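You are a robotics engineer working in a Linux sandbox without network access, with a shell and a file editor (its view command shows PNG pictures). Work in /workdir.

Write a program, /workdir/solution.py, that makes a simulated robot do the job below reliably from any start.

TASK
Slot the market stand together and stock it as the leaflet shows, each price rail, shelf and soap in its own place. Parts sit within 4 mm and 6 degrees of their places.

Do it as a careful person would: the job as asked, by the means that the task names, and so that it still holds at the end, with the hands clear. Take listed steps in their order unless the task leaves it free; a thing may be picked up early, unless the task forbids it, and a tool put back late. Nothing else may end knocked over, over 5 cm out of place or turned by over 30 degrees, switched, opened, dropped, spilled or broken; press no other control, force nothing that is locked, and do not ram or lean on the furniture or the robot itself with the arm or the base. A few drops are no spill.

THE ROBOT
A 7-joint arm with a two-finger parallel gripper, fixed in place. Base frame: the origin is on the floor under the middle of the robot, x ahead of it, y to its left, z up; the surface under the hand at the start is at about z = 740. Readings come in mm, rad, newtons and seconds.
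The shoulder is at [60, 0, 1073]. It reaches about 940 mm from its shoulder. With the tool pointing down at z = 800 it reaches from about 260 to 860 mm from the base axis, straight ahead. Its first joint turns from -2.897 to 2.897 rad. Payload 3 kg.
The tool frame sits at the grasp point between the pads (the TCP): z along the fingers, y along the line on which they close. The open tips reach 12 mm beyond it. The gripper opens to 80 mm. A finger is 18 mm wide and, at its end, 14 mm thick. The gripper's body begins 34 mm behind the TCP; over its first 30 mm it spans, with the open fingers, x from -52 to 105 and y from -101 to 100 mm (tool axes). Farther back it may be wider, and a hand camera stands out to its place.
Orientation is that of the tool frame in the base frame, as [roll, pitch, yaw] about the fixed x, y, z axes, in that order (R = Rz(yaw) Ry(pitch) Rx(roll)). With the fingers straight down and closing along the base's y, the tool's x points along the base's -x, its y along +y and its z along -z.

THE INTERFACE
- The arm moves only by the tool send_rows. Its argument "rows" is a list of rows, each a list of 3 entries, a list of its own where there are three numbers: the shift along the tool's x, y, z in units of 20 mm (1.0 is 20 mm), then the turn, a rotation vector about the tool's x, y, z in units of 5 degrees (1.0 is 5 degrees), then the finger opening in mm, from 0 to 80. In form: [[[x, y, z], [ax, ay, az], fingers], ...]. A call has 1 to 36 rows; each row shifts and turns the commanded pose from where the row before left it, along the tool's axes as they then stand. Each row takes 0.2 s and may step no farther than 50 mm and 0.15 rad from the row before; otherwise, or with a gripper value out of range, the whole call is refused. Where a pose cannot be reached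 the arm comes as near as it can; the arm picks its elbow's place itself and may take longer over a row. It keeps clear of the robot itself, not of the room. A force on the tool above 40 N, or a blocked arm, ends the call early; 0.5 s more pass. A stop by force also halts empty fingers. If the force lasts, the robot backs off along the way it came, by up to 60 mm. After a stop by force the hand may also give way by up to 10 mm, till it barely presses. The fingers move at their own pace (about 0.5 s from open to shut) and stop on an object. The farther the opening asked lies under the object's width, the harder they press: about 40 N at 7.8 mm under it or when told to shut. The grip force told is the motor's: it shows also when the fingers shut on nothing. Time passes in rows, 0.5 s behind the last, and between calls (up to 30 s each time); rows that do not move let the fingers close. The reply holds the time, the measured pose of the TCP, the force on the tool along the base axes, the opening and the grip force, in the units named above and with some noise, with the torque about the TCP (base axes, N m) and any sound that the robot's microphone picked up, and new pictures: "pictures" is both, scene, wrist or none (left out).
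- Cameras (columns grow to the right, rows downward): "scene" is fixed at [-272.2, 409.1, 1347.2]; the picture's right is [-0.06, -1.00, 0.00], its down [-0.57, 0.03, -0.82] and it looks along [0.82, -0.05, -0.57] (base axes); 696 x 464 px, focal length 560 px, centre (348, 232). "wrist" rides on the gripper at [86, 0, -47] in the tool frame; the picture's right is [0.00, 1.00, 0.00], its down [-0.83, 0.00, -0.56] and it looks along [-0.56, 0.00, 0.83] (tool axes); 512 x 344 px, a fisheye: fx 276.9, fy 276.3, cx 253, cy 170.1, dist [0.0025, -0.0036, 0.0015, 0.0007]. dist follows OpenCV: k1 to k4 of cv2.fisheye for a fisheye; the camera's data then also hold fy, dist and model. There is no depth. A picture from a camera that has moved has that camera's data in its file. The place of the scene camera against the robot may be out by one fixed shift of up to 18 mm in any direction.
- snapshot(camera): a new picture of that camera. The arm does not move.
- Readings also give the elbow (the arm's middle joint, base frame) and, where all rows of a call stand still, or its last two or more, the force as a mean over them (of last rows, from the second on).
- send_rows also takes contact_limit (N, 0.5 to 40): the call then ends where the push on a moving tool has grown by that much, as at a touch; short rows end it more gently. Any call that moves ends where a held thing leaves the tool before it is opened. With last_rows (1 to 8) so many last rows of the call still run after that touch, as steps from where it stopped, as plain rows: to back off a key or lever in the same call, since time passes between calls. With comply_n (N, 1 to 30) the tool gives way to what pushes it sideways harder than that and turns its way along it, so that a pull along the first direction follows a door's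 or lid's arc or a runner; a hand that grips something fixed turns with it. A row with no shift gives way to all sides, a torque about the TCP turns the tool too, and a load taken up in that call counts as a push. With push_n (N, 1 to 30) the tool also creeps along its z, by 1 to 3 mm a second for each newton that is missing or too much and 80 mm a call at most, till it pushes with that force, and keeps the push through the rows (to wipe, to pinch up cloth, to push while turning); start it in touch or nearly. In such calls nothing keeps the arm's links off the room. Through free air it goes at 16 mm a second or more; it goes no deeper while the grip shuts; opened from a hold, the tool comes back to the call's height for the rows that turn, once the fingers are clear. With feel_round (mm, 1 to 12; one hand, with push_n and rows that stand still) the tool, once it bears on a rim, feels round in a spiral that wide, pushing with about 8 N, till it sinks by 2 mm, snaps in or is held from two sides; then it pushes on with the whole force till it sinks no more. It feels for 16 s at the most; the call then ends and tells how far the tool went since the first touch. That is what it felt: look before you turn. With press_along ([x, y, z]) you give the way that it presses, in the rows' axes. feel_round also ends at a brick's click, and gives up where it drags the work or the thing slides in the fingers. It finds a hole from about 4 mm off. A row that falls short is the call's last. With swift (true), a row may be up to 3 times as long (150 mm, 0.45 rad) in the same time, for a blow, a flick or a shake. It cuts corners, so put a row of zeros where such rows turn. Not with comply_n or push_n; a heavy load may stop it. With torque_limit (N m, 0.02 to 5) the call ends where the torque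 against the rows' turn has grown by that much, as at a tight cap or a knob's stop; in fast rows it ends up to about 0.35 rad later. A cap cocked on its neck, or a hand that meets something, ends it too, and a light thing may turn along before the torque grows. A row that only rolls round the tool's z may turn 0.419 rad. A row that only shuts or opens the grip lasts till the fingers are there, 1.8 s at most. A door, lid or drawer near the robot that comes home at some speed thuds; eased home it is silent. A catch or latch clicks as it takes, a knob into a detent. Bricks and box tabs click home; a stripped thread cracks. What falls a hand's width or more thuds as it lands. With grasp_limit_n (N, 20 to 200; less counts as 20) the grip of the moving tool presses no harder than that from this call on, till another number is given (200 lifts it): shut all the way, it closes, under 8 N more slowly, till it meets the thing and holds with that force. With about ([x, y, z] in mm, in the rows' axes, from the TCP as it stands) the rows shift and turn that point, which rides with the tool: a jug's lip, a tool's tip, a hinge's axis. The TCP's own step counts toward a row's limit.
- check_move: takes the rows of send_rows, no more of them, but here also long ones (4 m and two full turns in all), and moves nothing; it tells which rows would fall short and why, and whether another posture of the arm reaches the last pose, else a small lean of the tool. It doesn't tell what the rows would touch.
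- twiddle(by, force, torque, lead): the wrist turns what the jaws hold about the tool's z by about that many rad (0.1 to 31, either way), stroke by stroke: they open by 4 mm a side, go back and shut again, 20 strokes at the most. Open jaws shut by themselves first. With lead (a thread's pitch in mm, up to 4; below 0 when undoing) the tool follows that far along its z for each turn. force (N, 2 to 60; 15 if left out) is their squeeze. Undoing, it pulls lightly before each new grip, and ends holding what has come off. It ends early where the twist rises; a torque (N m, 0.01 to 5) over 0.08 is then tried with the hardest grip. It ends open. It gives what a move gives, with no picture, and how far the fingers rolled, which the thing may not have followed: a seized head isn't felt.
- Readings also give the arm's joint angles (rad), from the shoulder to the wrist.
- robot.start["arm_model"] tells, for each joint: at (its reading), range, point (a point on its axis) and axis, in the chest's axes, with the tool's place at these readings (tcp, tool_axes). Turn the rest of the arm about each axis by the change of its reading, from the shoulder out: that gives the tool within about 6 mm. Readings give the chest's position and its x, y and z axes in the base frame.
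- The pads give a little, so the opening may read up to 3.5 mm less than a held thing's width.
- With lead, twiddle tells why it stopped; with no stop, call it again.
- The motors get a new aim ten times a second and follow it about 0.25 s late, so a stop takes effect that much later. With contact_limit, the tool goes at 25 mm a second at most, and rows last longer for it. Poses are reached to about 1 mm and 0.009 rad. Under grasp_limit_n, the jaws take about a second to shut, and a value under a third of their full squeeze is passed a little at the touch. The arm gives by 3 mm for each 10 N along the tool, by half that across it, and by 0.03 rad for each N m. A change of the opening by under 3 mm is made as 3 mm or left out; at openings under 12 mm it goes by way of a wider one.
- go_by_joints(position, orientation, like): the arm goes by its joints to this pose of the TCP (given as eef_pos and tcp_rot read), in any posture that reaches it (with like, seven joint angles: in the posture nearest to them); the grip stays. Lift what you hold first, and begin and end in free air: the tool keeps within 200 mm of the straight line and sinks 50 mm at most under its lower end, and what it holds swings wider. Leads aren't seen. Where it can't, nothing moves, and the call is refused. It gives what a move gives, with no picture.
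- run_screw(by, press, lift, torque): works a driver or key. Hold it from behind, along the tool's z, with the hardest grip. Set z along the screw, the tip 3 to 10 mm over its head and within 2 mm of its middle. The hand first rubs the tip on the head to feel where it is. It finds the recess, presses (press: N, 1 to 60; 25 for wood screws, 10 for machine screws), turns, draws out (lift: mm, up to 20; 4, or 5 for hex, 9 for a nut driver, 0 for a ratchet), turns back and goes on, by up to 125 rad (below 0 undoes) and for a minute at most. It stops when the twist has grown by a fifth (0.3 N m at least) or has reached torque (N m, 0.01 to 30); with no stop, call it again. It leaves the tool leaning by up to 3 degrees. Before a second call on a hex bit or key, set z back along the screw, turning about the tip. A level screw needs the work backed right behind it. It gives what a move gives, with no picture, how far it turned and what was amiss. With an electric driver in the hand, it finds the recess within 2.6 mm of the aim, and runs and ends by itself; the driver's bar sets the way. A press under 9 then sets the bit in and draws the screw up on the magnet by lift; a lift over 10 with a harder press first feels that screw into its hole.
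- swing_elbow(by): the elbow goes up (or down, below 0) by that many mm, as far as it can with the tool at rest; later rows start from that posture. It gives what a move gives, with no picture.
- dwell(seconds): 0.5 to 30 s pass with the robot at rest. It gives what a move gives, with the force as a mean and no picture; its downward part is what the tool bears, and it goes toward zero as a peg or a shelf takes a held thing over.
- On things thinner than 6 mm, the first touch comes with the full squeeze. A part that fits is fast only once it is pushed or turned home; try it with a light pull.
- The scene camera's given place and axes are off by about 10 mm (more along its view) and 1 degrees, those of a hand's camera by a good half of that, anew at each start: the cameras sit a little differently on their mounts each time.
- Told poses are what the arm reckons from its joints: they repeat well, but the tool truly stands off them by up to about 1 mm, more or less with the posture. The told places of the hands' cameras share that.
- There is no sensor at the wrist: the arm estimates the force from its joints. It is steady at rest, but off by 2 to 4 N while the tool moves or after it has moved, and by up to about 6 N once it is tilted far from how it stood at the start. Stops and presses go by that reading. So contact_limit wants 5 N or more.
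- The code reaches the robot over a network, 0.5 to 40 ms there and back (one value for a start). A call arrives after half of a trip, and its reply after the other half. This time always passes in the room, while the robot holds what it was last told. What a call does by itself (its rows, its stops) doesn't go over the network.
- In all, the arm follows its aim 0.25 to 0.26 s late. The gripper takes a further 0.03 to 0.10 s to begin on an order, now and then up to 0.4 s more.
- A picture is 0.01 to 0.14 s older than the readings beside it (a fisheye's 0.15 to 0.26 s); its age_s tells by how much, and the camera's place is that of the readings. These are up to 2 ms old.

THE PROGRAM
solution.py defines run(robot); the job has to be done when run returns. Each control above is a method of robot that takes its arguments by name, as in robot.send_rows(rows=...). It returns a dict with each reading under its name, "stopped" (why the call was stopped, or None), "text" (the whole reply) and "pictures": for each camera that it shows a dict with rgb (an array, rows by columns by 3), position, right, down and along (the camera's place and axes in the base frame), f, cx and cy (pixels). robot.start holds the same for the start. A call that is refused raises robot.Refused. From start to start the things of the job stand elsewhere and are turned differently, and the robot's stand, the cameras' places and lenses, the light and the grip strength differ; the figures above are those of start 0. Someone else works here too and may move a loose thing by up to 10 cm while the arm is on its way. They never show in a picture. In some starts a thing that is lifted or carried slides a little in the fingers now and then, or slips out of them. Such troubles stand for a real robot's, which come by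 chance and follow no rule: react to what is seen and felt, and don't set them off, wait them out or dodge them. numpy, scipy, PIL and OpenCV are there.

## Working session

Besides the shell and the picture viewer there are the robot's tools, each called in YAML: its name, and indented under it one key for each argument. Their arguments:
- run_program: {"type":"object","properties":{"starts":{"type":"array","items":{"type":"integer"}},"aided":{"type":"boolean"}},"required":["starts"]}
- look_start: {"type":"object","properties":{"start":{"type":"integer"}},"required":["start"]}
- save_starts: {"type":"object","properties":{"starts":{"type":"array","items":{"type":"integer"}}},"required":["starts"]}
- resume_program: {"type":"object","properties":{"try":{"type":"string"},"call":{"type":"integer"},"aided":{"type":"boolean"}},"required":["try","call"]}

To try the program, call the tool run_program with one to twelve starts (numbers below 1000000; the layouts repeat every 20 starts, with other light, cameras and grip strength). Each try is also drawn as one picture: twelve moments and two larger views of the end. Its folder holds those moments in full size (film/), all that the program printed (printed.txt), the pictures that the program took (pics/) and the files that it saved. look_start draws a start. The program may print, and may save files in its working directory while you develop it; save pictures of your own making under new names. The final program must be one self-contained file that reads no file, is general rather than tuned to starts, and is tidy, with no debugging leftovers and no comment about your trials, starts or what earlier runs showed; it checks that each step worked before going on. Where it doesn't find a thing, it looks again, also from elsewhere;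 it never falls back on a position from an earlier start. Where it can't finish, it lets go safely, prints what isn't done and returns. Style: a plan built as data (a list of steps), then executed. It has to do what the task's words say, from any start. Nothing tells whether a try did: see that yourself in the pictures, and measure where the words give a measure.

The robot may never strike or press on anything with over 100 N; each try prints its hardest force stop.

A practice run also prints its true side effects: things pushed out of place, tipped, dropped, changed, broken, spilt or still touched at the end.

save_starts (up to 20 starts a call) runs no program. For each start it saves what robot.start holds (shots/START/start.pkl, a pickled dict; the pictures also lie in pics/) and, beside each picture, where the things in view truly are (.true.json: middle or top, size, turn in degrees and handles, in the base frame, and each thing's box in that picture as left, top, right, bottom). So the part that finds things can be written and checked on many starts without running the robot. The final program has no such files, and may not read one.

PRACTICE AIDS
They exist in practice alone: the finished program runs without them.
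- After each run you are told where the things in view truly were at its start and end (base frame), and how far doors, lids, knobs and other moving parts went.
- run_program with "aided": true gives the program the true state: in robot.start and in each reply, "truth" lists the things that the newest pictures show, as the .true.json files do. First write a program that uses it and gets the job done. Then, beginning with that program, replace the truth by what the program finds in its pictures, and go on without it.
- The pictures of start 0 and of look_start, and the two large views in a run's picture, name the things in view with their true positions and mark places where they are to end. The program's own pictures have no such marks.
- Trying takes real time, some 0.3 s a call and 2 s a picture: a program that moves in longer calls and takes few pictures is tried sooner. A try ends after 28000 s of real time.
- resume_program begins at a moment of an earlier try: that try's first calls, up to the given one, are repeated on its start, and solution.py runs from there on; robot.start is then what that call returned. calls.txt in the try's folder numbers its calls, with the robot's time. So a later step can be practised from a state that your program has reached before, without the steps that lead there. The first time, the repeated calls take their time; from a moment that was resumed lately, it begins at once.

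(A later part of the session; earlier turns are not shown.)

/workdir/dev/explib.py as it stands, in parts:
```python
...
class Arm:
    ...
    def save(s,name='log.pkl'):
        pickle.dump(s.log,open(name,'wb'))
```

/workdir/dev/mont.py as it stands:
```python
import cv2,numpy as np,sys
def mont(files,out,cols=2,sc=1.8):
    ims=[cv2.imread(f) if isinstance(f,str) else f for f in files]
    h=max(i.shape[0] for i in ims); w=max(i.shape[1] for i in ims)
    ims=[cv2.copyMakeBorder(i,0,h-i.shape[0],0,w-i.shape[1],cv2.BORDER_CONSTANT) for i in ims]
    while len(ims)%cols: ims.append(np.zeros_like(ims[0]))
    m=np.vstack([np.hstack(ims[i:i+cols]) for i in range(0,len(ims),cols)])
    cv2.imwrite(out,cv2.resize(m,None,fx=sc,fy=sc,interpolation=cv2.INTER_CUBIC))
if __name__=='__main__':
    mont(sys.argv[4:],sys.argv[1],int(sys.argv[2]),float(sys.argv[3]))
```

View /workdir/v/a.png

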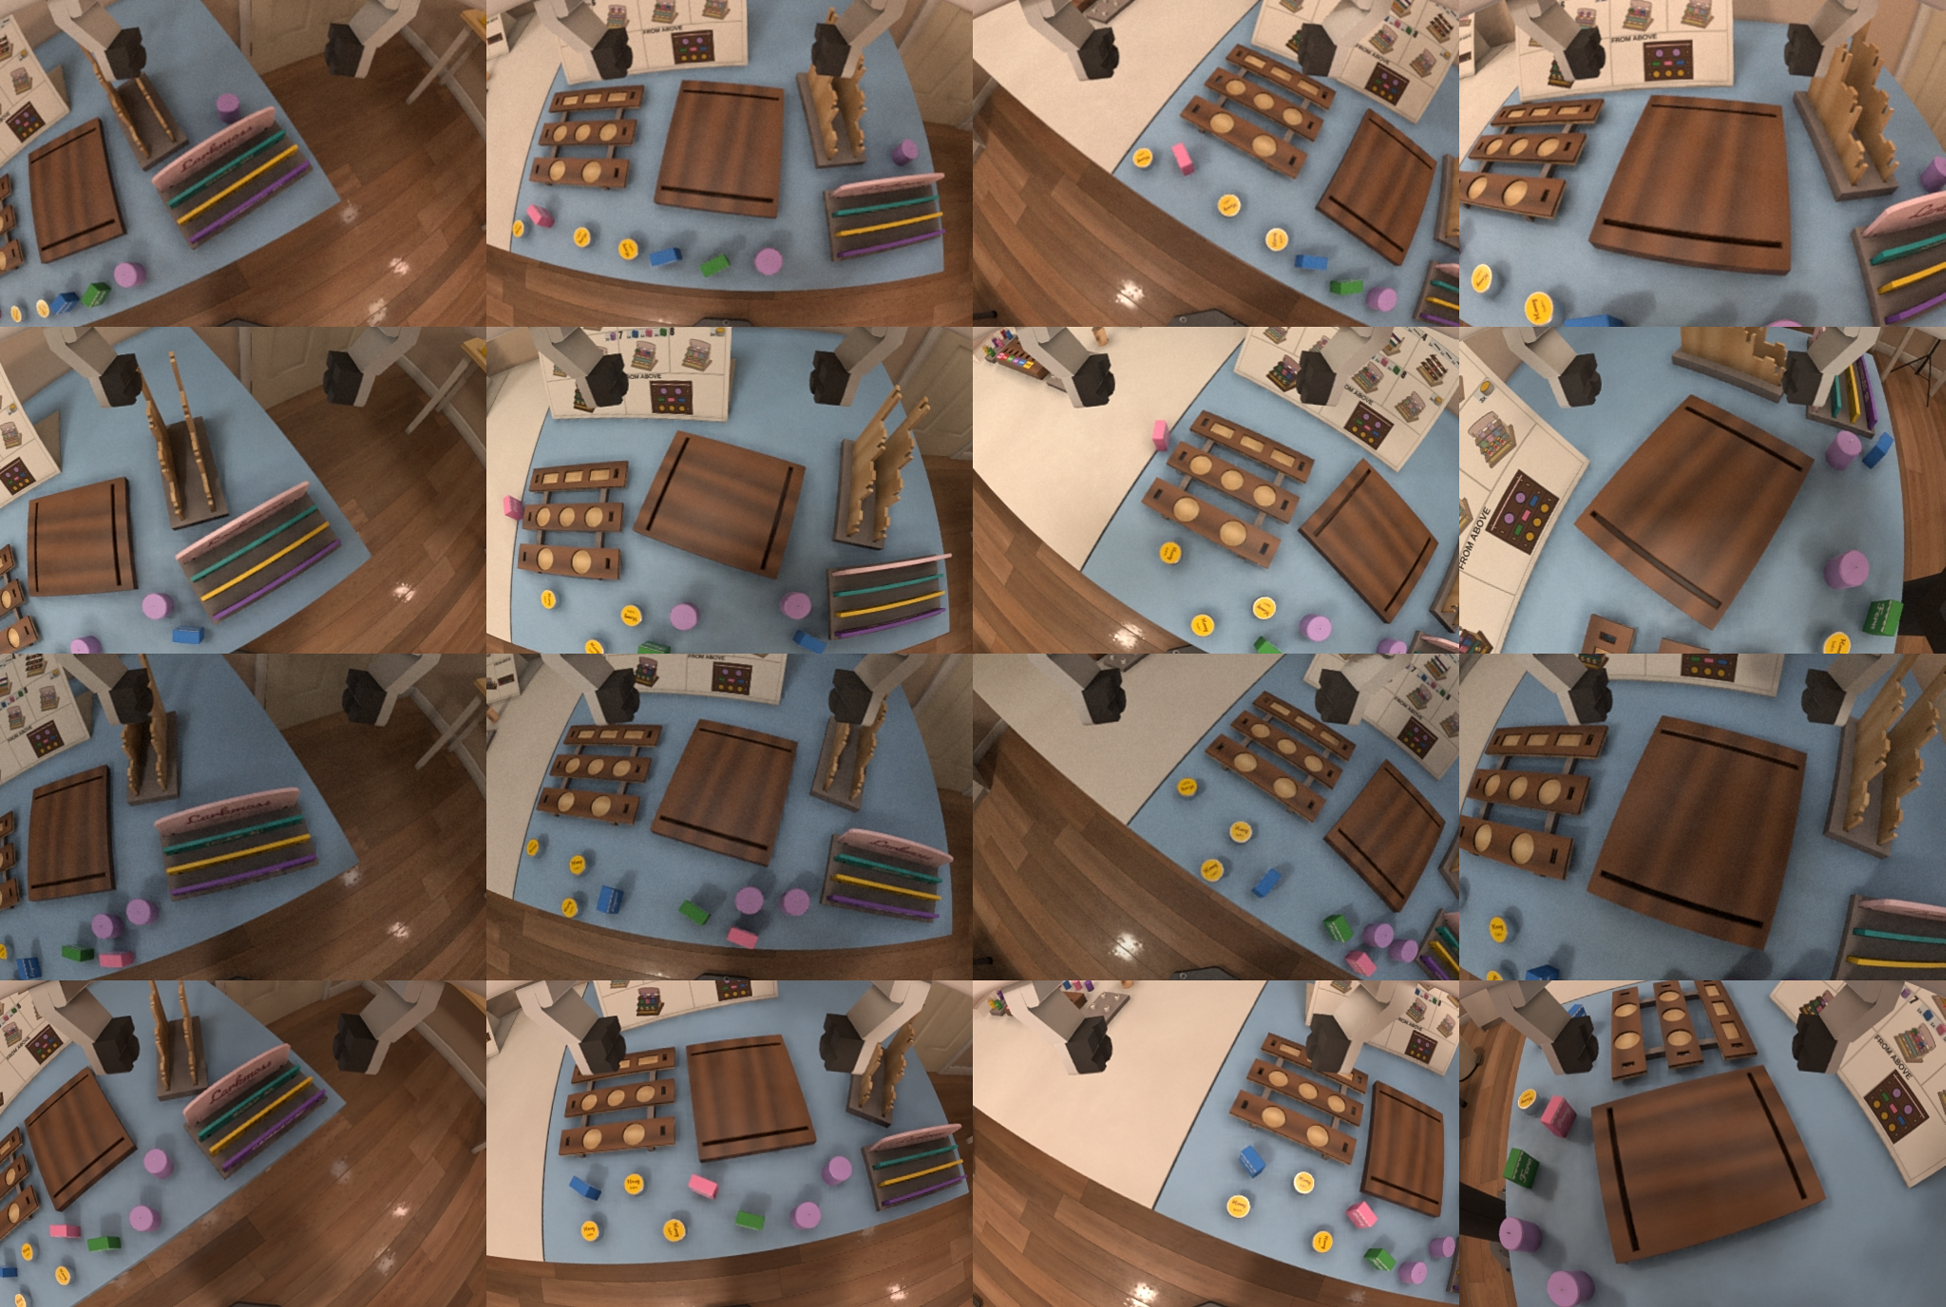

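```bash
mkdir -p /workdir/src && cd /workdir && cat > src/a_geometry.py <<'EOF'
"""Slot the market stand together and stock it as its leaflet shows.

The hand camera is calibrated on the stand's base, every part is found by its colour and
measured by fitting its edges, and a plan of steps (part, seat) is carried out.  Each part
is measured again in the hand just above its seat, felt home, and checked by eye.
Lengths are in mm; a pose is a 4 x 4 matrix; a part's origin is the middle of its underside.
"""
import itertools
from dataclasses import dataclass, field

import cv2
import numpy as np
from scipy.ndimage import map_coordinates
from scipy.spatial.transform import Rotation

# ---------------------------------------------------------------- poses

UP = np.array([0.0, 0.0, 1.0])


def pose(x=0.0, y=0.0, z=0.0, yaw=0.0, pitch=0.0, roll=0.0):
    """A pose from a place and angles in degrees."""
    T = np.eye(4)
    T[:3, :3] = Rotation.from_euler("xyz", [roll, pitch, yaw], degrees=True).as_matrix()
    T[:3, 3] = x, y, z
    return T


def twist(v):
    """A pose from a shift and a rotation vector."""
    T = np.eye(4)
    T[:3, :3] = cv2.Rodrigues(np.asarray(v[3:], float))[0]
    T[:3, 3] = v[:3]
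    return T


def untwist(T):
    return np.r_[T[:3, 3], Rotation.from_matrix(T[:3, :3]).as_rotvec()]


def inv(T):
    out = np.eye(4)
    out[:3, :3] = T[:3, :3].T
    out[:3, 3] = -T[:3, :3].T @ T[:3, 3]
    return out


def apply(T, points):
    return np.asarray(points, float) @ T[:3, :3].T + T[:3, 3]


def shifted(T, by):
    """T moved along the base axes."""
    out = T.copy()
    out[:3, 3] += by
    return out


def raised(T, dz):
    return shifted(T, dz * UP)


def between(A, B, s):
    """The pose a share s of the way from A to B."""
    return A @ twist(s * untwist(inv(A) @ B))


def yaw_of(T):
    return float(np.degrees(np.arctan2(T[1, 0], T[0, 0])))


def tilt_of(T):
    return float(np.degrees(np.arccos(np.clip(T[2, 2], -1, 1))))


def wrap(angle, period=360.0):
    return (angle + period / 2) % period - period / 2


def unit(v):
    return v / (np.linalg.norm(v, axis=-1, keepdims=True) + 1e-12)


def gap(A, B):
    """Distance between two poses' origins."""
    return float(np.linalg.norm(A[:3, 3] - B[:3, 3]))


EOF
cat > src/b_shapes.py <<'EOF'
# ---------------------------------------------------------------- the parts' shapes

GROOVE_X = 96.0                       # the side panels stand this far from the middle
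GROOVE_FLOOR = 4.0
RISERS = (-90.0, -38.0, 14.0)         # where each step of a panel begins ...
TREADS = (51.0, 91.0, 131.0)          # ... and how high it is
POST_Y, POST_TOP = 66.0, 191.0
SLOT_AT, TAB_AT, TAB_HEIGHT = 9.0, 26.0, 8.0
RAIL_HEIGHT, SIGN_HEIGHT, SIGN_NOTCH = 34.0, 80.0, 20.0
SHELF_THICK, POCKET_FLOOR = 9.0, 5.0
POCKETS = {"tin": (-60.0, 0.0, 60.0), "soap": (-60.0, 0.0, 60.0), "candle": (-42.0, 42.0)}
CANDLE_RADIUS, CANDLE_HEIGHT = 20.0, 44.0


@dataclass
class Shape:
    """Boxes that fill a thing, points on its edges and coloured points on its faces.

    An edge row holds the point, the edge's direction, the normals of the two faces that
    meet there and a vector across each of these faces.
    """
    boxes: np.ndarray
    edges: np.ndarray
    paint: list = field(default_factory=list)
    round: bool = False

    def __post_init__(self):
        self.boxes = np.array(self.boxes, float).reshape(-1, 2, 3)
        self.low, self.high = self.boxes[:, 0].min(0), self.boxes[:, 1].max(0)
        self.middle = (self.low + self.high) / 2
        self.radius = float(np.linalg.norm(self.high - self.middle))
        self.skin = np.vstack([box_skin(*box) for box in self.boxes])


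def lattice(low, high, step):
    axes = [np.linspace(a, b, int(np.ceil((b - a) / step)) + 1) for a, b in zip(low, high)]
    return np.stack(np.meshgrid(*axes, indexing="ij"), -1).reshape(-1, 3)


def box_skin(low, high, step=9.0):
    points = lattice(low, high, step)
    return points[((points == low) | (points == high)).any(1)]


def edge(a, b, normals, across, margin=1.5):
    length = np.linalg.norm(b - a)
    margin = min(margin, length / 2)
    count = 1 if length < 3 else max(4, int(length / 3))
    at = margin + (length - 2 * margin) * (np.arange(count) + 0.5) / count
    along = (b - a) / length
    return [[a + s * along, along, *normals, *across] for s in at]


def prism(outline, axis, low, high, smooth=False, hole=False):
    """Edges of an anticlockwise outline drawn out along an axis; of a hole, only its rim."""
    others = [i for i in range(3) if i != axis]
    up = np.eye(3)[axis]
    corners = np.zeros((len(outline), 3))
    corners[:, others] = outline
    sides = np.roll(corners, -1, 0) - corners
    normals = np.zeros_like(sides)
    normals[:, others] = unit(sides[:, others[::-1]] * [1, -1]) * (-1 if hole else 1)
    depth, rows = (high - low) * up, []
    for i, (a, side, n) in enumerate(zip(corners, sides, normals)):
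        rows += edge(a + high * up, a + side + high * up, (up, n), (-8 * n, -depth))
        if hole:
            continue
        rows += edge(a + low * up, a + side + low * up, (-up, n), (-8 * n, depth))
        flat = smooth or n @ normals[i - 1] > 0.9
        across = (0 * side, 0 * side) if flat else (side, -sides[i - 1])
        rows += edge(a + low * up, a + high * up, (n, normals[i - 1]), across, 1.0)
    return np.array(rows)


def oblong(x, y, width, depth):
    return np.array([[-1, -1], [1, -1], [1, 1], [-1, 1]]) * [width / 2, depth / 2] + [x, y]


def circle(x, radius, count=56):
    angles = 2 * np.pi * np.arange(count) / count
    return np.c_[x + radius * np.cos(angles), radius * np.sin(angles)]


def level(outline, z):
    return np.c_[outline, np.full(len(outline), z)]


def base_shape():
    top = lattice((-116, -94, 20), (116, 94, 20), 22)
    ends = np.vstack([lattice((x, -84, 20), (x, 84, 20), 14) for x in (-GROOVE_X, GROOVE_X)])
    around = box_skin(np.array([-130.0, -108, 0]), np.array([130.0, 108, 40]), 20)
    around = around[(around[:, 2] == 20)] * [1, 1, 0.5]
    paint = [("walnut", top[abs(abs(top[:, 0]) - GROOVE_X) > 8], 1.0), ("dark", ends, 0.3),
             ("table", around, 0.7)]
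    return Shape([(-122, -100, 0), (122, 100, 20)], prism(oblong(0, 0, 244, 200), 2, 0, 20), paint)


def panel_shape():
    top, boxes = [], []
    for y, z in zip(RISERS, TREADS):
        slot, tab, floor = y + SLOT_AT, y + TAB_AT, z - RAIL_HEIGHT / 2
        top += [(y, z), (slot - 3.3, z), (slot - 3.3, floor), (slot + 3.3, floor), (slot + 3.3, z),
                (tab - 8, z), (tab - 8, z + TAB_HEIGHT), (tab + 8, z + TAB_HEIGHT), (tab + 8, z),
                (y + 52, z)]
    floor = POST_TOP - SIGN_NOTCH
    top += [(POST_Y, POST_TOP), (74.7, POST_TOP), (74.7, floor), (81.3, floor), (81.3, POST_TOP),
            (90, POST_TOP)]
    for (y0, z0), (y1, _) in zip(top, top[1:]):
        if y1 > y0:
            boxes.append([(-3, y0, 0), (3, y1, z0)])
    inside = np.vstack([lattice((0, a[1] + 2, b[2] - 3), (0, b[1] - 2, b[2] - 3), 8) for a, b in boxes]
                       + [lattice((0, y, 26), (0, y, z), 16)
                          for y, z in ((-87, 45), (-35, 85), (17, 125), (69, 185), (87, 185))])
    beside = np.vstack([lattice((0, y + 8, z + 22), (0, y + 40, z + 22), 10)
                        for y, z in zip(RISERS, TREADS)] + [lattice((0, 98, 30), (0, 98, 190), 16)])
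    edges = prism(np.array([(-90, 0), (90, 0)] + top[::-1], float), 0, -3, 3)
    return Shape(boxes, edges, [("birch", inside, 1.0), ("birch", beside, -0.3)])


def plate_shape(colour, height, notch, arch=0.0):
    """A price rail or the sign: a plate along x with two notches in its lower edge."""
    foot, boxes = [(-112, 0)], []
    for x in (-GROOVE_X, GROOVE_X):
        foot += [(x - 3.3, 0), (x - 3.3, notch), (x + 3.3, notch), (x + 3.3, 0)]
    xs = 112 * np.cos(np.linspace(0, np.pi, 25 if arch else 2))
    zs = height - arch * (1 - np.sqrt(1 - (xs / 112) ** 2))
    for i in range(0, len(xs) - 1, 3):
        j = min(i + 3, len(xs) - 1)
        boxes.append([(xs[j], -3, 0), (xs[i], 3, min(zs[i], zs[j]))])
    edges = prism(np.array(foot + [(112, 0)] + list(zip(xs, zs))), 1, -3, 3)
    brow = height - arch - 2
    inside = lattice((-109, 0, brow), (109, 0, brow), 6)
    if arch:
        inside = np.vstack([inside, lattice((-50, 0, height - 5), (50, 0, height - 5), 10)])
    beyond = np.array([(s * x, 0, brow) for s in (-1, 1) for x in (116, 120, 124)])
    return Shape(boxes, edges, [(colour, inside, 1.0), (colour, beyond, -0.2)])


def shelf_shape(ware):
    pockets = [oblong(x, 0, 43, 23) if ware == "soap" else circle(x, 19 if ware == "tin" else 21)
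               for x in POCKETS[ware]]
    edges = [prism(oblong(0, 0, 230, 50), 2, 0, SHELF_THICK)]
    edges += [prism(p, 2, POCKET_FLOOR, SHELF_THICK, hole=True) for p in pockets]
    top = lattice((-111, -22, SHELF_THICK), (111, 22, SHELF_THICK), 7.5)
    inward = np.max([[cv2.pointPolygonTest(p.astype(np.float32), (x, y), True) for x, y, _ in top]
                     for p in pockets], 0)
    paint = [("walnut", top[inward < -2], 0.6), ("birch", top[inward > 3] - 2 * UP, 0.6),
             ("birch", top[inward < -2], -0.6)]
    return Shape([(-115, -25, 0), (115, 25, SHELF_THICK)], np.vstack(edges), paint)


def soap_shape(colour):
    inside = lattice((-18, -8, 4), (18, 8, 45), 9)
    above = level(oblong(0, 0, 48, 28), 50)
    return Shape([(-20, -10, 0), (20, 10, 46)], prism(oblong(0, 0, 40, 20), 2, 0, 46),
                 [(colour, inside, 1.0), (colour, above, -0.1)])


def round_shape(colour, radius, height, painted):
    edges = prism(circle(0, radius), 2, 0, height, smooth=True)
    inside = np.vstack([level(circle(0, r, 14), z) for r, z in painted])
    return Shape([(-radius, -radius, 0), (radius, radius, height)], edges, [(colour, inside, 1.0)], True)


def block(width, depth, height):
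    return Shape([(-width / 2, -depth / 2, 0), (width / 2, depth / 2, height)],
                 prism(oblong(0, 0, width, depth), 2, 0, height))


SOAPS = ("green", "pink", "blue")
RAIL_COLOUR = {"tin": "yellow", "soap": "teal", "candle": "purple"}
SHAPES = {
    "base": base_shape(),
    "panel": panel_shape(),
    "sign": plate_shape("rose", SIGN_HEIGHT, SIGN_NOTCH, arch=22.0),
    "candle": round_shape("lilac", CANDLE_RADIUS, CANDLE_HEIGHT, ((18, 3), (18, 22), (18, 43), (8, 43))),
    "tin": round_shape("label", 18.0, 22.0, ((14.5, 22), (11, 22), (6, 22))),
    **{f"{ware} rail": plate_shape(colour, RAIL_HEIGHT, RAIL_HEIGHT / 2) for ware, colour in RAIL_COLOUR.items()},
    **{f"{ware} shelf": shelf_shape(ware) for ware in POCKETS},
    **{f"{colour} soap": soap_shape(colour) for colour in SOAPS},
}


def hand_shape(opening):
    """The gripper in the tool frame: fingers, body and cameras."""
    boxes = [[(-22, -101, -60), (22, 101, -34)], [(-32, -103, -125), (32, 103, -60)],
             [(-55, -48, -125), (-22, 48, -52)], [(68, -17, -75), (106, 17, -33)]]
    for side in (-1, 1):
        for inner, outer, half, z0, z1 in ((0, 14, 9, -8, 12), (5, 20, 10, -15, -8), (8, 27, 11, -34, -15)):
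            y0, y1 = sorted((side * (opening / 2 + inner), side * (opening / 2 + outer)))
            boxes.append([(-half, y0, z0), (half, y1, z1)])
    return Shape(boxes, np.zeros((0, 6, 3)))


@dataclass(eq=False)
class Thing:
    kind: str
    shape: Shape
    T: np.ndarray
    seat: np.ndarray = None       # its pose in the base's frame, once it has been put there


EOF
cat > src/c_camera.py <<'EOF'
# ---------------------------------------------------------------- pictures and edge fitting


class View:
    """One picture.  `mount` is shared by a camera's pictures and holds its calibration."""

    def __init__(self, picture, mount=None, tool=None, opening=80.0):
        self.rgb = np.asarray(picture["rgb"])
        self.smooth = cv2.GaussianBlur(self.rgb.astype(np.float32), (0, 0), 0.7)
        u, _, vt = np.linalg.svd(np.array([picture["right"], picture["down"], picture["along"]]).T)
        self.told = np.eye(4)
        self.told[:3, :3], self.told[:3, 3] = u @ vt, picture["position"]
        self.focal = np.array([picture["f"], picture.get("fy", picture["f"])])
        self.centre = np.array([picture["cx"], picture["cy"]])
        self.dist = picture["dist"] if picture.get("model") == "fisheye" else None
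        self.mount = np.zeros(6) if mount is None else mount
        self.tool, self.opening = tool, opening
        self.classes = None

    @property
    def T(self):
        return self.told @ twist(self.mount)

    def project(self, points):
        local = apply(inv(self.T), points)
        if self.dist is None:
            return local[..., :2] / np.maximum(local[..., 2:], 1e-3) * self.focal + self.centre
        r = np.hypot(local[..., 0], local[..., 1]) + 1e-9
        angle = np.arctan2(r, local[..., 2])
        bent = angle * np.polyval([*self.dist[::-1], 1.0], angle ** 2)
        return local[..., :2] * (bent / r)[..., None] * self.focal + self.centre

    def rays(self, pixels):
        flat = (np.asarray(pixels, float) - self.centre) / self.focal
        if self.dist is not None:
            bent = np.linalg.norm(flat, axis=-1, keepdims=True) + 1e-9
            angle = bent / np.polyval([*self.dist[::-1], 1.0], bent ** 2)
            flat = flat / bent * np.tan(angle)
        return unit(np.concatenate([flat, np.ones_like(flat[..., :1])], -1)) @ self.T[:3, :3].T

    def on_level(self, pixels, z):
        """Where the pixels' rays meet the height z; far away where they don't."""
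        rays, eye = self.rays(pixels), self.T[:3, 3]
        return eye + rays * ((z - eye[2]) / np.minimum(rays[..., 2:], -1e-3))

    def inside(self, pixels, margin=3):
        size = np.array(self.rgb.shape[1::-1])
        return ((pixels >= margin) & (pixels <= size - 1 - margin)).all(-1)

    def colours(self, pixels):
        return np.stack([map_coordinates(self.smooth[..., c], [pixels[..., 1], pixels[..., 0]],
                                         order=1, mode="nearest") for c in range(3)], -1)

    def hidden(self, points, shape, T, grow):
        """Which points lie behind a shape whose boxes are grown by `grow`."""
        eye, local = apply(inv(T), self.T[:3, 3]), apply(inv(T), points)
        low, high = shape.boxes[:, 0] - grow, shape.boxes[:, 1] + grow
        apart = ((eye < low) | (eye > high)).any(1)
        rate = 1 / (local - eye + 1e-9)[:, None]
        t0, t1 = (low[apart] - eye) * rate, (high[apart] - eye) * rate
        enter, leave = np.minimum(t0, t1).max(-1), np.maximum(t0, t1).min(-1)
        return ((enter < leave) & (enter < 1) & (leave > 0)).any(1)

    def hand_mask(self, grow):
        """True in the pixels that the gripper may cover."""
        mask = np.zeros(self.rgb.shape[:2], np.uint8)
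        if self.tool is not None:
            hand = hand_shape(self.opening)
            for low, high in hand.boxes[np.abs(hand.boxes[:, :, 0]).max(1) < 25]:
                pixels = self.project(apply(self.tool, box_skin(low - grow, high + grow)))
                corners = cv2.convexHull(pixels.astype(np.int32))
                if high[1] - low[1] < 100:
                    cv2.fillConvexPoly(mask, corners, 1)
            rim = apply(self.tool, lattice((22 + grow, -110, -34 + grow), (22 + grow, 110, -34 + grow), 10))
            rim = np.vstack([self.project(rim), [(900, 900), (-400, 900)]])
            cv2.fillPoly(mask, [rim.astype(np.int32)], 1)
        return mask > 0


def visible_edges(view, shape, T, others=(), slack=1.0, usable=None):
    """The edge rows that show clearly in a view, and how near each one's neighbour edge is."""
    edges = shape.edges if usable is None else shape.edges[usable(shape.edges)]
    world = edges @ T[:3, :3].T
    points = world[:, 0] + T[:3, 3]
    sight = unit(view.T[:3, 3] - points)
    facing = np.einsum("nk,njk->nj", sight, world[:, 2:4]) > 0
    pixels = view.project(points)
    tangent = unit(view.project(points + 0.2 * world[:, 1]) - pixels)
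    normal = tangent[:, ::-1] * [1, -1]
    widths = np.abs(np.einsum("njk,nk->nj", view.project(points[:, None] + world[:, 4:]) - pixels[:, None], normal))
    room = np.where(facing.all(1), widths.min(1), 99.0)
    keep = facing.any(1) & (room > 3.0) & view.inside(pixels, 5) & (abs((sight * world[:, 1]).sum(1)) < 0.97)
    index = np.flatnonzero(keep)
    column, row = np.round(pixels[index]).astype(int).T
    index = index[~view.hand_mask(slack)[row, column]]
    if not shape.round:
        index = index[~view.hidden(points[index], shape, T, -0.25)]
    for other in others:
        index = index[~view.hidden(points[index], other.shape, other.T, slack)]
    return edges[index], room[index]


def match_edges(view, edges, room, T, reach):
    """Look across each edge for the picture's nearest clear step in colour."""
    points = apply(T, edges[:, 0])
    pixels = view.project(points)
    normal = unit(view.project(points + 0.2 * edges[:, 1] @ T[:3, :3].T) - pixels)[:, ::-1] * [1, -1]
    offsets = np.arange(-reach - 1, reach + 1.01, 0.5)
    profile = view.colours(pixels[:, None] + offsets[None, :, None] * normal[:, None])
    step = np.linalg.norm(profile[:, 2:] - profile[:, :-2], axis=-1)
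    left, middle, right = step[:, :-2], step[:, 1:-1], step[:, 2:]
    offsets = offsets[2:-2]
    peaks = (middle >= left) & (middle > right) & (abs(offsets) < np.maximum(room[:, None] * 0.6, 2))
    merit = peaks * np.sqrt(middle) * np.exp(-0.5 * (offsets / (0.8 * reach)) ** 2)
    best = np.arange(len(points)), merit.argmax(1)
    left, middle, right = left[best], middle[best], right[best]
    offset = offsets[best[1]] + 0.25 * (left - right) / np.minimum(left - 2 * middle + right, -1e-6)
    floor = 2.0 + 0.015 * profile.mean((1, 2))
    weight = np.clip(middle / floor - 1, 0, 3) / 3 * peaks[best]
    return pixels + np.clip(offset, -reach, reach)[:, None] * normal, normal, weight


def solve(residuals, x, sigma, weight, scale):
    """A few robust Gauss-Newton steps on x, which is drawn toward zero by the prior sigma."""
    steps = np.minimum(sigma, np.tile([0.1] * 3 + [1e-3] * 3, len(x) // 6))
    r = residuals(x)
    J = np.stack([(residuals(x + h * e) - r) / h for h, e in zip(steps, np.eye(len(x)))], 1)
    dx = np.zeros(len(x))
    for spread in (2 * scale, scale, scale, scale, scale):
        w = weight / (1 + ((r + J @ dx) / spread) ** 2) ** 2 / max(1.0, scale) ** 2
        information = J.T @ (J * w[:, None]) + np.diag(1 / sigma ** 2)
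        dx = -np.linalg.solve(information, J.T @ (w * r) + x / sigma ** 2)
    return x + dx, r + J @ dx, np.linalg.inv(information)


@dataclass
class Fit:
    T: np.ndarray
    share: float          # of the edge points expected in view, those that were found
    count: int
    spread: np.ndarray    # standard deviations of the pose, in the thing's frame

    @property
    def good(self):
        return self.share > 0.45 and self.count > 25


def spread_of(x, y, z, roll, pitch, yaw):
    return np.r_[x, y, z, np.radians([roll, pitch, yaw])]


def fit_edges(views, shape, T, sigma, others=(), reaches=(6, 4, 3, 2, 2), usable=None, about=None, slack=1.0):
    """Refine the pose T, whose errors about the point `about` are as large as sigma."""
    pivot = pose(*(shape.middle * [1, 1, 0] if about is None else about))
    x, found = np.zeros(6), Fit(T, 0.0, 0, sigma)

    def placed(x):
        return T @ pivot @ twist(x) @ inv(pivot)

    for turn, reach in enumerate(reaches):
        if turn < 3:
            shown = [visible_edges(v, shape, placed(x), others, slack, usable) for v in views]
        matches = [(v, e[:, 0], *match_edges(v, e, room, placed(x), reach))
                   for v, (e, room) in zip(views, shown) if len(e)]
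        if not matches:
            break
        weight = np.concatenate([m[-1] for m in matches])

        def residuals(x):
            return np.concatenate([((v.project(apply(placed(x), p)) - seen) * n).sum(1)
                                   for v, p, seen, n, _ in matches])

        x, r, covariance = solve(residuals, x, sigma, weight, reach / 2)
        hits = (abs(r) < 1.0) & (weight > 0)
        found = Fit(placed(x), float(hits.mean()), int(hits.sum()), np.sqrt(np.diag(covariance)))
    return found


def calibrate(views, base_in_view, table):
    """The camera's mount and the base's pose, from the base as each view alone shows it."""
    shape, mount, T = SHAPES["base"], views[0].mount, base_in_view[0]
    T = pose(T[0, 3], T[1, 3], table, yaw_of(T))
    sigma = np.r_[spread_of(12, 12, 12, 1.5, 1.5, 1.5), spread_of(60, 60, 2, 0.05, 0.05, 5)]
    x = np.r_[mount, np.zeros(6)]
    for reach in (3, 2, 2):
        matches = []
        for view, seen_at in zip(views, base_in_view):
            edges, room = visible_edges(view, shape, seen_at, slack=12.0)
            matches.append((view, edges[:, 0], *match_edges(view, edges, room, seen_at, reach)))

        def residuals(x):
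            mount[:] = x[:6]
            return np.concatenate([((v.project(apply(T @ twist(x[6:]), p)) - seen) * n).sum(1)
                                   for v, p, seen, n, _ in matches])

        weight = np.concatenate([m[-1] for m in matches])
        for scale in (30, 8, 2, 1) if reach == 3 else (1,):
            x = solve(residuals, x, sigma, weight, scale)[0]
        r = residuals(x)
        base_in_view = [T @ twist(x[6:])] * len(views)
    return base_in_view[0], float(np.mean((abs(r) < 1.0) & (weight > 0)))


EOF
cat > dev/core.py <<'EOF'
import glob,sys,pickle,os
src=''.join(open(f).read() for f in sorted(glob.glob('/workdir/src/*.py')))
open('/workdir/dev/_sol.py','w').write(src)
sys.path.insert(0,'/workdir/dev')
from _sol import *
import _sol
from mont import mont
np.set_printoptions(precision=2,suppress=True,linewidth=170)
def toolpose(r):
    T=np.eye(4); T[:3,:3]=Rotation.from_euler('xyz',r['tcp_rot']).as_matrix(); T[:3,3]=r['eef_pos']; return T
def load(run,mount=None):
    L=pickle.load(open(f'/workdir/runs/{run}/log.pkl','rb')); mount=np.zeros(6) if mount is None else mount
    out={}
    for t,r in L:
        if 'wrist' in r['pictures']:
            q=r.get('last',r); out[t]=View(r['pictures']['wrist'],mount,toolpose(q),q['opening'])
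    return out,L,mount
def overlay(v,items,sc=2,gam=0.75,crop=None,mask=False):
    im=(255*(v.rgb/255.)**gam).astype(np.uint8)[...,::-1].copy()
    if mask: im[v.hand_mask(0.0)]//=2
    im=cv2.resize(im,None,fx=sc,fy=sc,interpolation=cv2.INTER_CUBIC)
    for shape,T,others in items:
        e,room=visible_edges(v,shape,T,others)
        if not len(e): continue
        uv=v.project(apply(T,e[:,0])); q,n,w=match_edges(v,e,room,T,2)
        for u,qq,ww in zip(uv,q,w):
            ok=ww>0 and np.linalg.norm(u-qq)<1
            cv2.circle(im,(int((u[0]+.5)*sc),int((u[1]+.5)*sc)),1,(0,255,0) if ok else (0,0,255),-1)
    if crop: im=im[crop[1]*sc:crop[3]*sc,crop[0]*sc:crop[2]*sc]
    return im
def desc(T): return np.r_[T[:3,3],Rotation.from_matrix(T[:3,:3]).as_euler('xyz',degrees=True)]
EOF
cat > dev/t4.py <<'EOF'
from core import *
V,L,mount=load('004_start0')
c=np.load('/workdir/dev/cal0.npy'); mount[:]=np.r_[c[:3],c[3:6]/100]
B=pose(605,392,740,-45)
vs=[V['b%d'%i] for i in range(1,9)]
B,sh=calibrate(vs,[B]*8,740); print(desc(B),sh,mount[:3],mount[3:]*100); np.save('/workdir/dev/mount0.npy',mount)
def report(vs,shape,T,others,groups):
    rows=[]
    for v in vs:
        e,room=visible_edges(v,shape,T,others)
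        if not len(e): continue
        q,n,w=match_edges(v,e,room,T,3)
        P=apply(T,e[:,0]); uv=v.project(P)
        for j in (2,3):
            s=((v.project(P+0.1*e[:,j]@T[:3,:3].T)-uv)*n).sum(1)/0.1
            d=((q-uv)*n).sum(1)
            rows+=[(e[i],j,d[i]/s[i]) for i in range(len(e)) if w[i]>0.3 and abs(s[i])>0.7]
    for name,f in groups.items():
        x=[d for e,j,d in rows if f(e[0],e[j])]
        if x: print(f'  {name}: {np.median(x):.2f} (n={len(x)}, mad {np.median(abs(x-np.median(x))):.2f})')
rack=Thing('r',block(90,200,20),pose(795,247,740,-61))
P2=Thing('p',SHAPES['panel'],pose(808,224,744,-61))
vs=[V['p%d'%i] for i in range(1,7)]
f=fit_edges(vs,SHAPES['panel'],pose(782,270,744,-61),spread_of(3,3,0.05,.1,1,2),[rack]); print(desc(f.T),f.share,f.count,f.spread)
G={}
for k,(y,z) in enumerate(zip(RISERS,TREADS)):
    G[f'tread{k}']=lambda p,n,z=z:n[2]>.9 and abs(p[2]-z)<.1
    G[f'tab{k}']=lambda p,n,z=z:n[2]>.9 and abs(p[2]-z-TAB_HEIGHT)<.1
    G[f'slotfloor{k}']=lambda p,n,z=z:n[2]>.9 and abs(p[2]-z+17)<.1
    for nm,yy in [('riser',y),('slotF',y+5.7),('slotB',y+12.3),('tabF',y+18),('tabB',y+34)]:
        G[f'{nm}{k}']=lambda p,n,yy=yy:abs(n[1])>.9 and abs(p[1]-yy)<.1
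for nm,yy in [('post',66),('sF',74.7),('sB',81.3),('back',90)]: G[nm]=lambda p,n,yy=yy:abs(n[1])>.9 and abs(p[1]-yy)<.1
G['top']=lambda p,n:n[2]>.9 and p[2]>190; G['sfloor']=lambda p,n:n[2]>.9 and abs(p[2]-171)<.1
report(vs,SHAPES['panel'],f.T,[rack],G)
ims=[overlay(V[k],[(SHAPES['panel'],f.T,[rack]),(rack.shape,rack.T,[P2])],mask=True) for k in ('p1','p6')]
rr=Thing('r',block(240,130,12),pose(688.5,75.5,740,-51))
vs=[V['r%d'%i] for i in range(1,5)]
th=[Thing(k,SHAPES[k],pose(x,y,744,-51)) for k,x,y in [('candle rail',650,44),('tin rail',676,65),('soap rail',701,86),('sign',727,107)]]
it=[]
for t in th:
    o=[u for u in th if u is not t]+[rr]
    f=fit_edges(vs,t.shape,t.T,spread_of(3,3,0.5,1,.1,2),o); t.T=f.T; print(t.kind,desc(f.T),f.share,f.count,f.spread); it.append((t.shape,t.T,o))
report(vs,t.shape,t.T,o,{f'arch{a}':(lambda p,n,a=a:n[2]>.1 and p[2]>50 and a<=abs(p[0])<a+16) for a in range(0,112,16)})
ims+=[overlay(V[k],it+[(rr.shape,rr.T,th)]) for k in ('r3','r4')]
vs=[V['s%d'%i] for i in range(1,6)]
for k,x,y in [('candle',361,545),('tin',412,606),('soap',463,668)]:
    f=fit_edges(vs,SHAPES[k+' shelf'],pose(x,y,754,-40),spread_of(3,3,1,.1,.1,2)); print(k,desc(f.T),f.share,f.count)
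    G={'side':lambda p,n:abs(n[1])>.9 and abs(p[1])==25 and p[2]>8,'sideB':lambda p,n:abs(n[1])>.9 and abs(p[1])==25 and p[2]<1,'end':lambda p,n:abs(n[0])>.9 and abs(p[0])==115}
    for x0 in POCKETS[k]:
        for nm,ax,sg in [('L',0,1),('R',0,-1),('F',1,1),('B',1,-1)]: G[f'{x0}{nm}']=lambda p,n,x0=x0,ax=ax,sg=sg:abs(p[0]-x0)<22 and abs(p[1])<22 and n[ax]*sg>.8
    report(vs,SHAPES[k+' shelf'],f.T,[],G)
mont(ims,'/workdir/v/a.png',2,0.95)
EOF
cd dev && python3 t4.py | paste -sd' ' | fold -w 2000
```

```text
[604.15 391.96 740.27  -0.02  -0.   -45.11] 0.9987523393636931 [  6.56   6.32 -10.08] [-0.56  0.94 -0.61] [781.94 268.08 744.2   -0.09  -0.09 -60.65] 0.7515527950310559 1694 [0.15 0.07 0.04 0.   0.   0.  ]   tread0: 0.05 (n=139, mad 0.40)   tab0: 0.46 (n=56, mad 0.32)   slotfloor0: -0.35 (n=18, mad 0.35)   riser0: 0.11 (n=80, mad 0.32)   slotF0: 0.04 (n=73, mad 0.53)   slotB0: -0.00 (n=41, mad 0.49)   tabF0: 0.72 (n=37, mad 0.39)   tabB0: -1.26 (n=46, mad 0.50)   tread1: 0.36 (n=175, mad 0.35)   tab1: 0.30 (n=69, mad 0.30)   slotfloor1: 0.23 (n=24, mad 0.18)   riser1: -0.03 (n=102, mad 0.34)   slotF1: 0.04 (n=64, mad 0.57)   slotB1: -0.10 (n=53, mad 0.41)   tabF1: 0.78 (n=56, mad 0.49)   tabB1: -1.19 (n=35, mad 0.46)   tread2: 0.32 (n=130, mad 0.52)   tab2: 0.19 (n=42, mad 0.67)   slotfloor2: 0.48 (n=19, mad 0.07)   riser2: -0.22 (n=99, mad 0.30)   slotF2: -0.01 (n=43, mad 0.46)   slotB2: -0.07 (n=46, mad 0.37)   tabF2: 1.15 (n=30, mad 0.45)   tabB2: -1.12 (n=17, mad 0.38)   post: -0.27 (n=63, mad 0.39)   sF: 0.43 (n=4, mad 0.09)   sB: -0.10 (n=6, mad 0.40)   back: 0.20 (n=179, mad 0.30)   top: -0.62 (n=46, mad 1.02)   sfloor: 0.20 (n=10, mad 0.93) candle rail [649.52  43.98 744.69   0.43  -0.03 -50.81] 0.9464285714285714 583 [0.15 0.22 0.12 0.01 0.   0.  ] tin rail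 [675.57  65.17 744.57   1.28  -0.03 -50.87] 0.990909090909091 654 [0.13 0.22 0.11 0.01 0.   0.  ] soap rail [701.1   85.86 744.24   0.92  -0.01 -50.81] 0.9625187406296851 642 [0.15 0.29 0.11 0.01 0.   0.  ] sign [726.37 106.61 745.49   0.54  -0.01 -50.89] 0.8943089430894309 660 [0.1  0.26 0.1  0.   0.   0.  ]   arch0: -0.29 (n=40, mad 0.17)   arch16: -0.36 (n=50, mad 0.16)   arch32: -0.26 (n=40, mad 0.18)   arch48: -0.13 (n=60, mad 0.21)   arch64: -0.03 (n=48, mad 0.14)   arch80: 0.20 (n=56, mad 0.23)   arch96: 0.48 (n=148, mad 0.35) candle [360.43 544.58 754.48  -0.03   0.01 -39.95] 0.9372071227741331 1000   side: 0.10 (n=529, mad 0.18)   sideB: 0.16 (n=133, mad 0.16)   end: 0.11 (n=80, mad 0.10)   -42.
0L: 0.27 (n=44, mad 0.14)   -42.0R: 0.08 (n=56, mad 0.33)   -42.0F: 0.31 (n=23, mad 0.18)   -42.0B: 0.63 (n=25, mad 0.20)   42.0L: 0.42 (n=30, mad 0.32)   42.0R: 0.33 (n=45, mad 0.14)   42.0F: 0.31 (n=18, mad 0.27)   42.0B: 0.74 (n=19, mad 0.20) tin [412.01 606.09 754.12   0.1    0.04 -40.  ] 0.927461139896373 1432   side: 0.16 (n=550, mad 0.26)   sideB: 0.09 (n=345, mad 0.31)   end: 0.10 (n=122, mad 0.13)   -60.0L: 0.07 (n=22, mad 0.43)   -60.0R: 0.24 (n=50, mad 0.24)   -60.0F: 0.04 (n=54, mad 0.31)   -60.0B: 0.71 (n=25, mad 0.15)   0.0L: 0.25 (n=13, mad 0.07)   0.0R: 0.14 (n=25, mad 0.26)   0.0F: 0.24 (n=42, mad 0.24)   0.0B: 0.54 (n=7, mad 0.09)   60.0L: 0.35 (n=26, mad 0.18)   60.0R: 0.28 (n=24, mad 0.23)   60.0F: 0.21 (n=58, mad 0.32)   60.0B: 0.88 (n=22, mad 0.41) soap [463.16 667.38 754.48  -0.14  -0.04 -40.14] 0.9212184873949579 877   side: -0.12 (n=351, mad 0.26)   sideB: 0.08 (n=221, mad 0.44)   end: 0.02 (n=59, mad 0.12)   -60.0L: -0.94 (n=2, mad 0.04)   -60.0R: 0.39 (n=18, mad 0.54)   -60.0F: 0.01 (n=40, mad 0.13)   -60.0B: 0.90 (n=13, mad 0.16)   0.0R: 0.03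 (n=12, mad 0.29)   0.0F: 0.08 (n=31, mad 0.24)   0.0B: 1.02 (n=3, mad 0.02)   60.0L: 1.01 (n=7, mad 0.05)   60.0R: 0.23 (n=7, mad 0.14)   60.0F: 0.66 (n=41, mad 0.17)   60.0B: 1.11 (n=26, mad 0.09)
```

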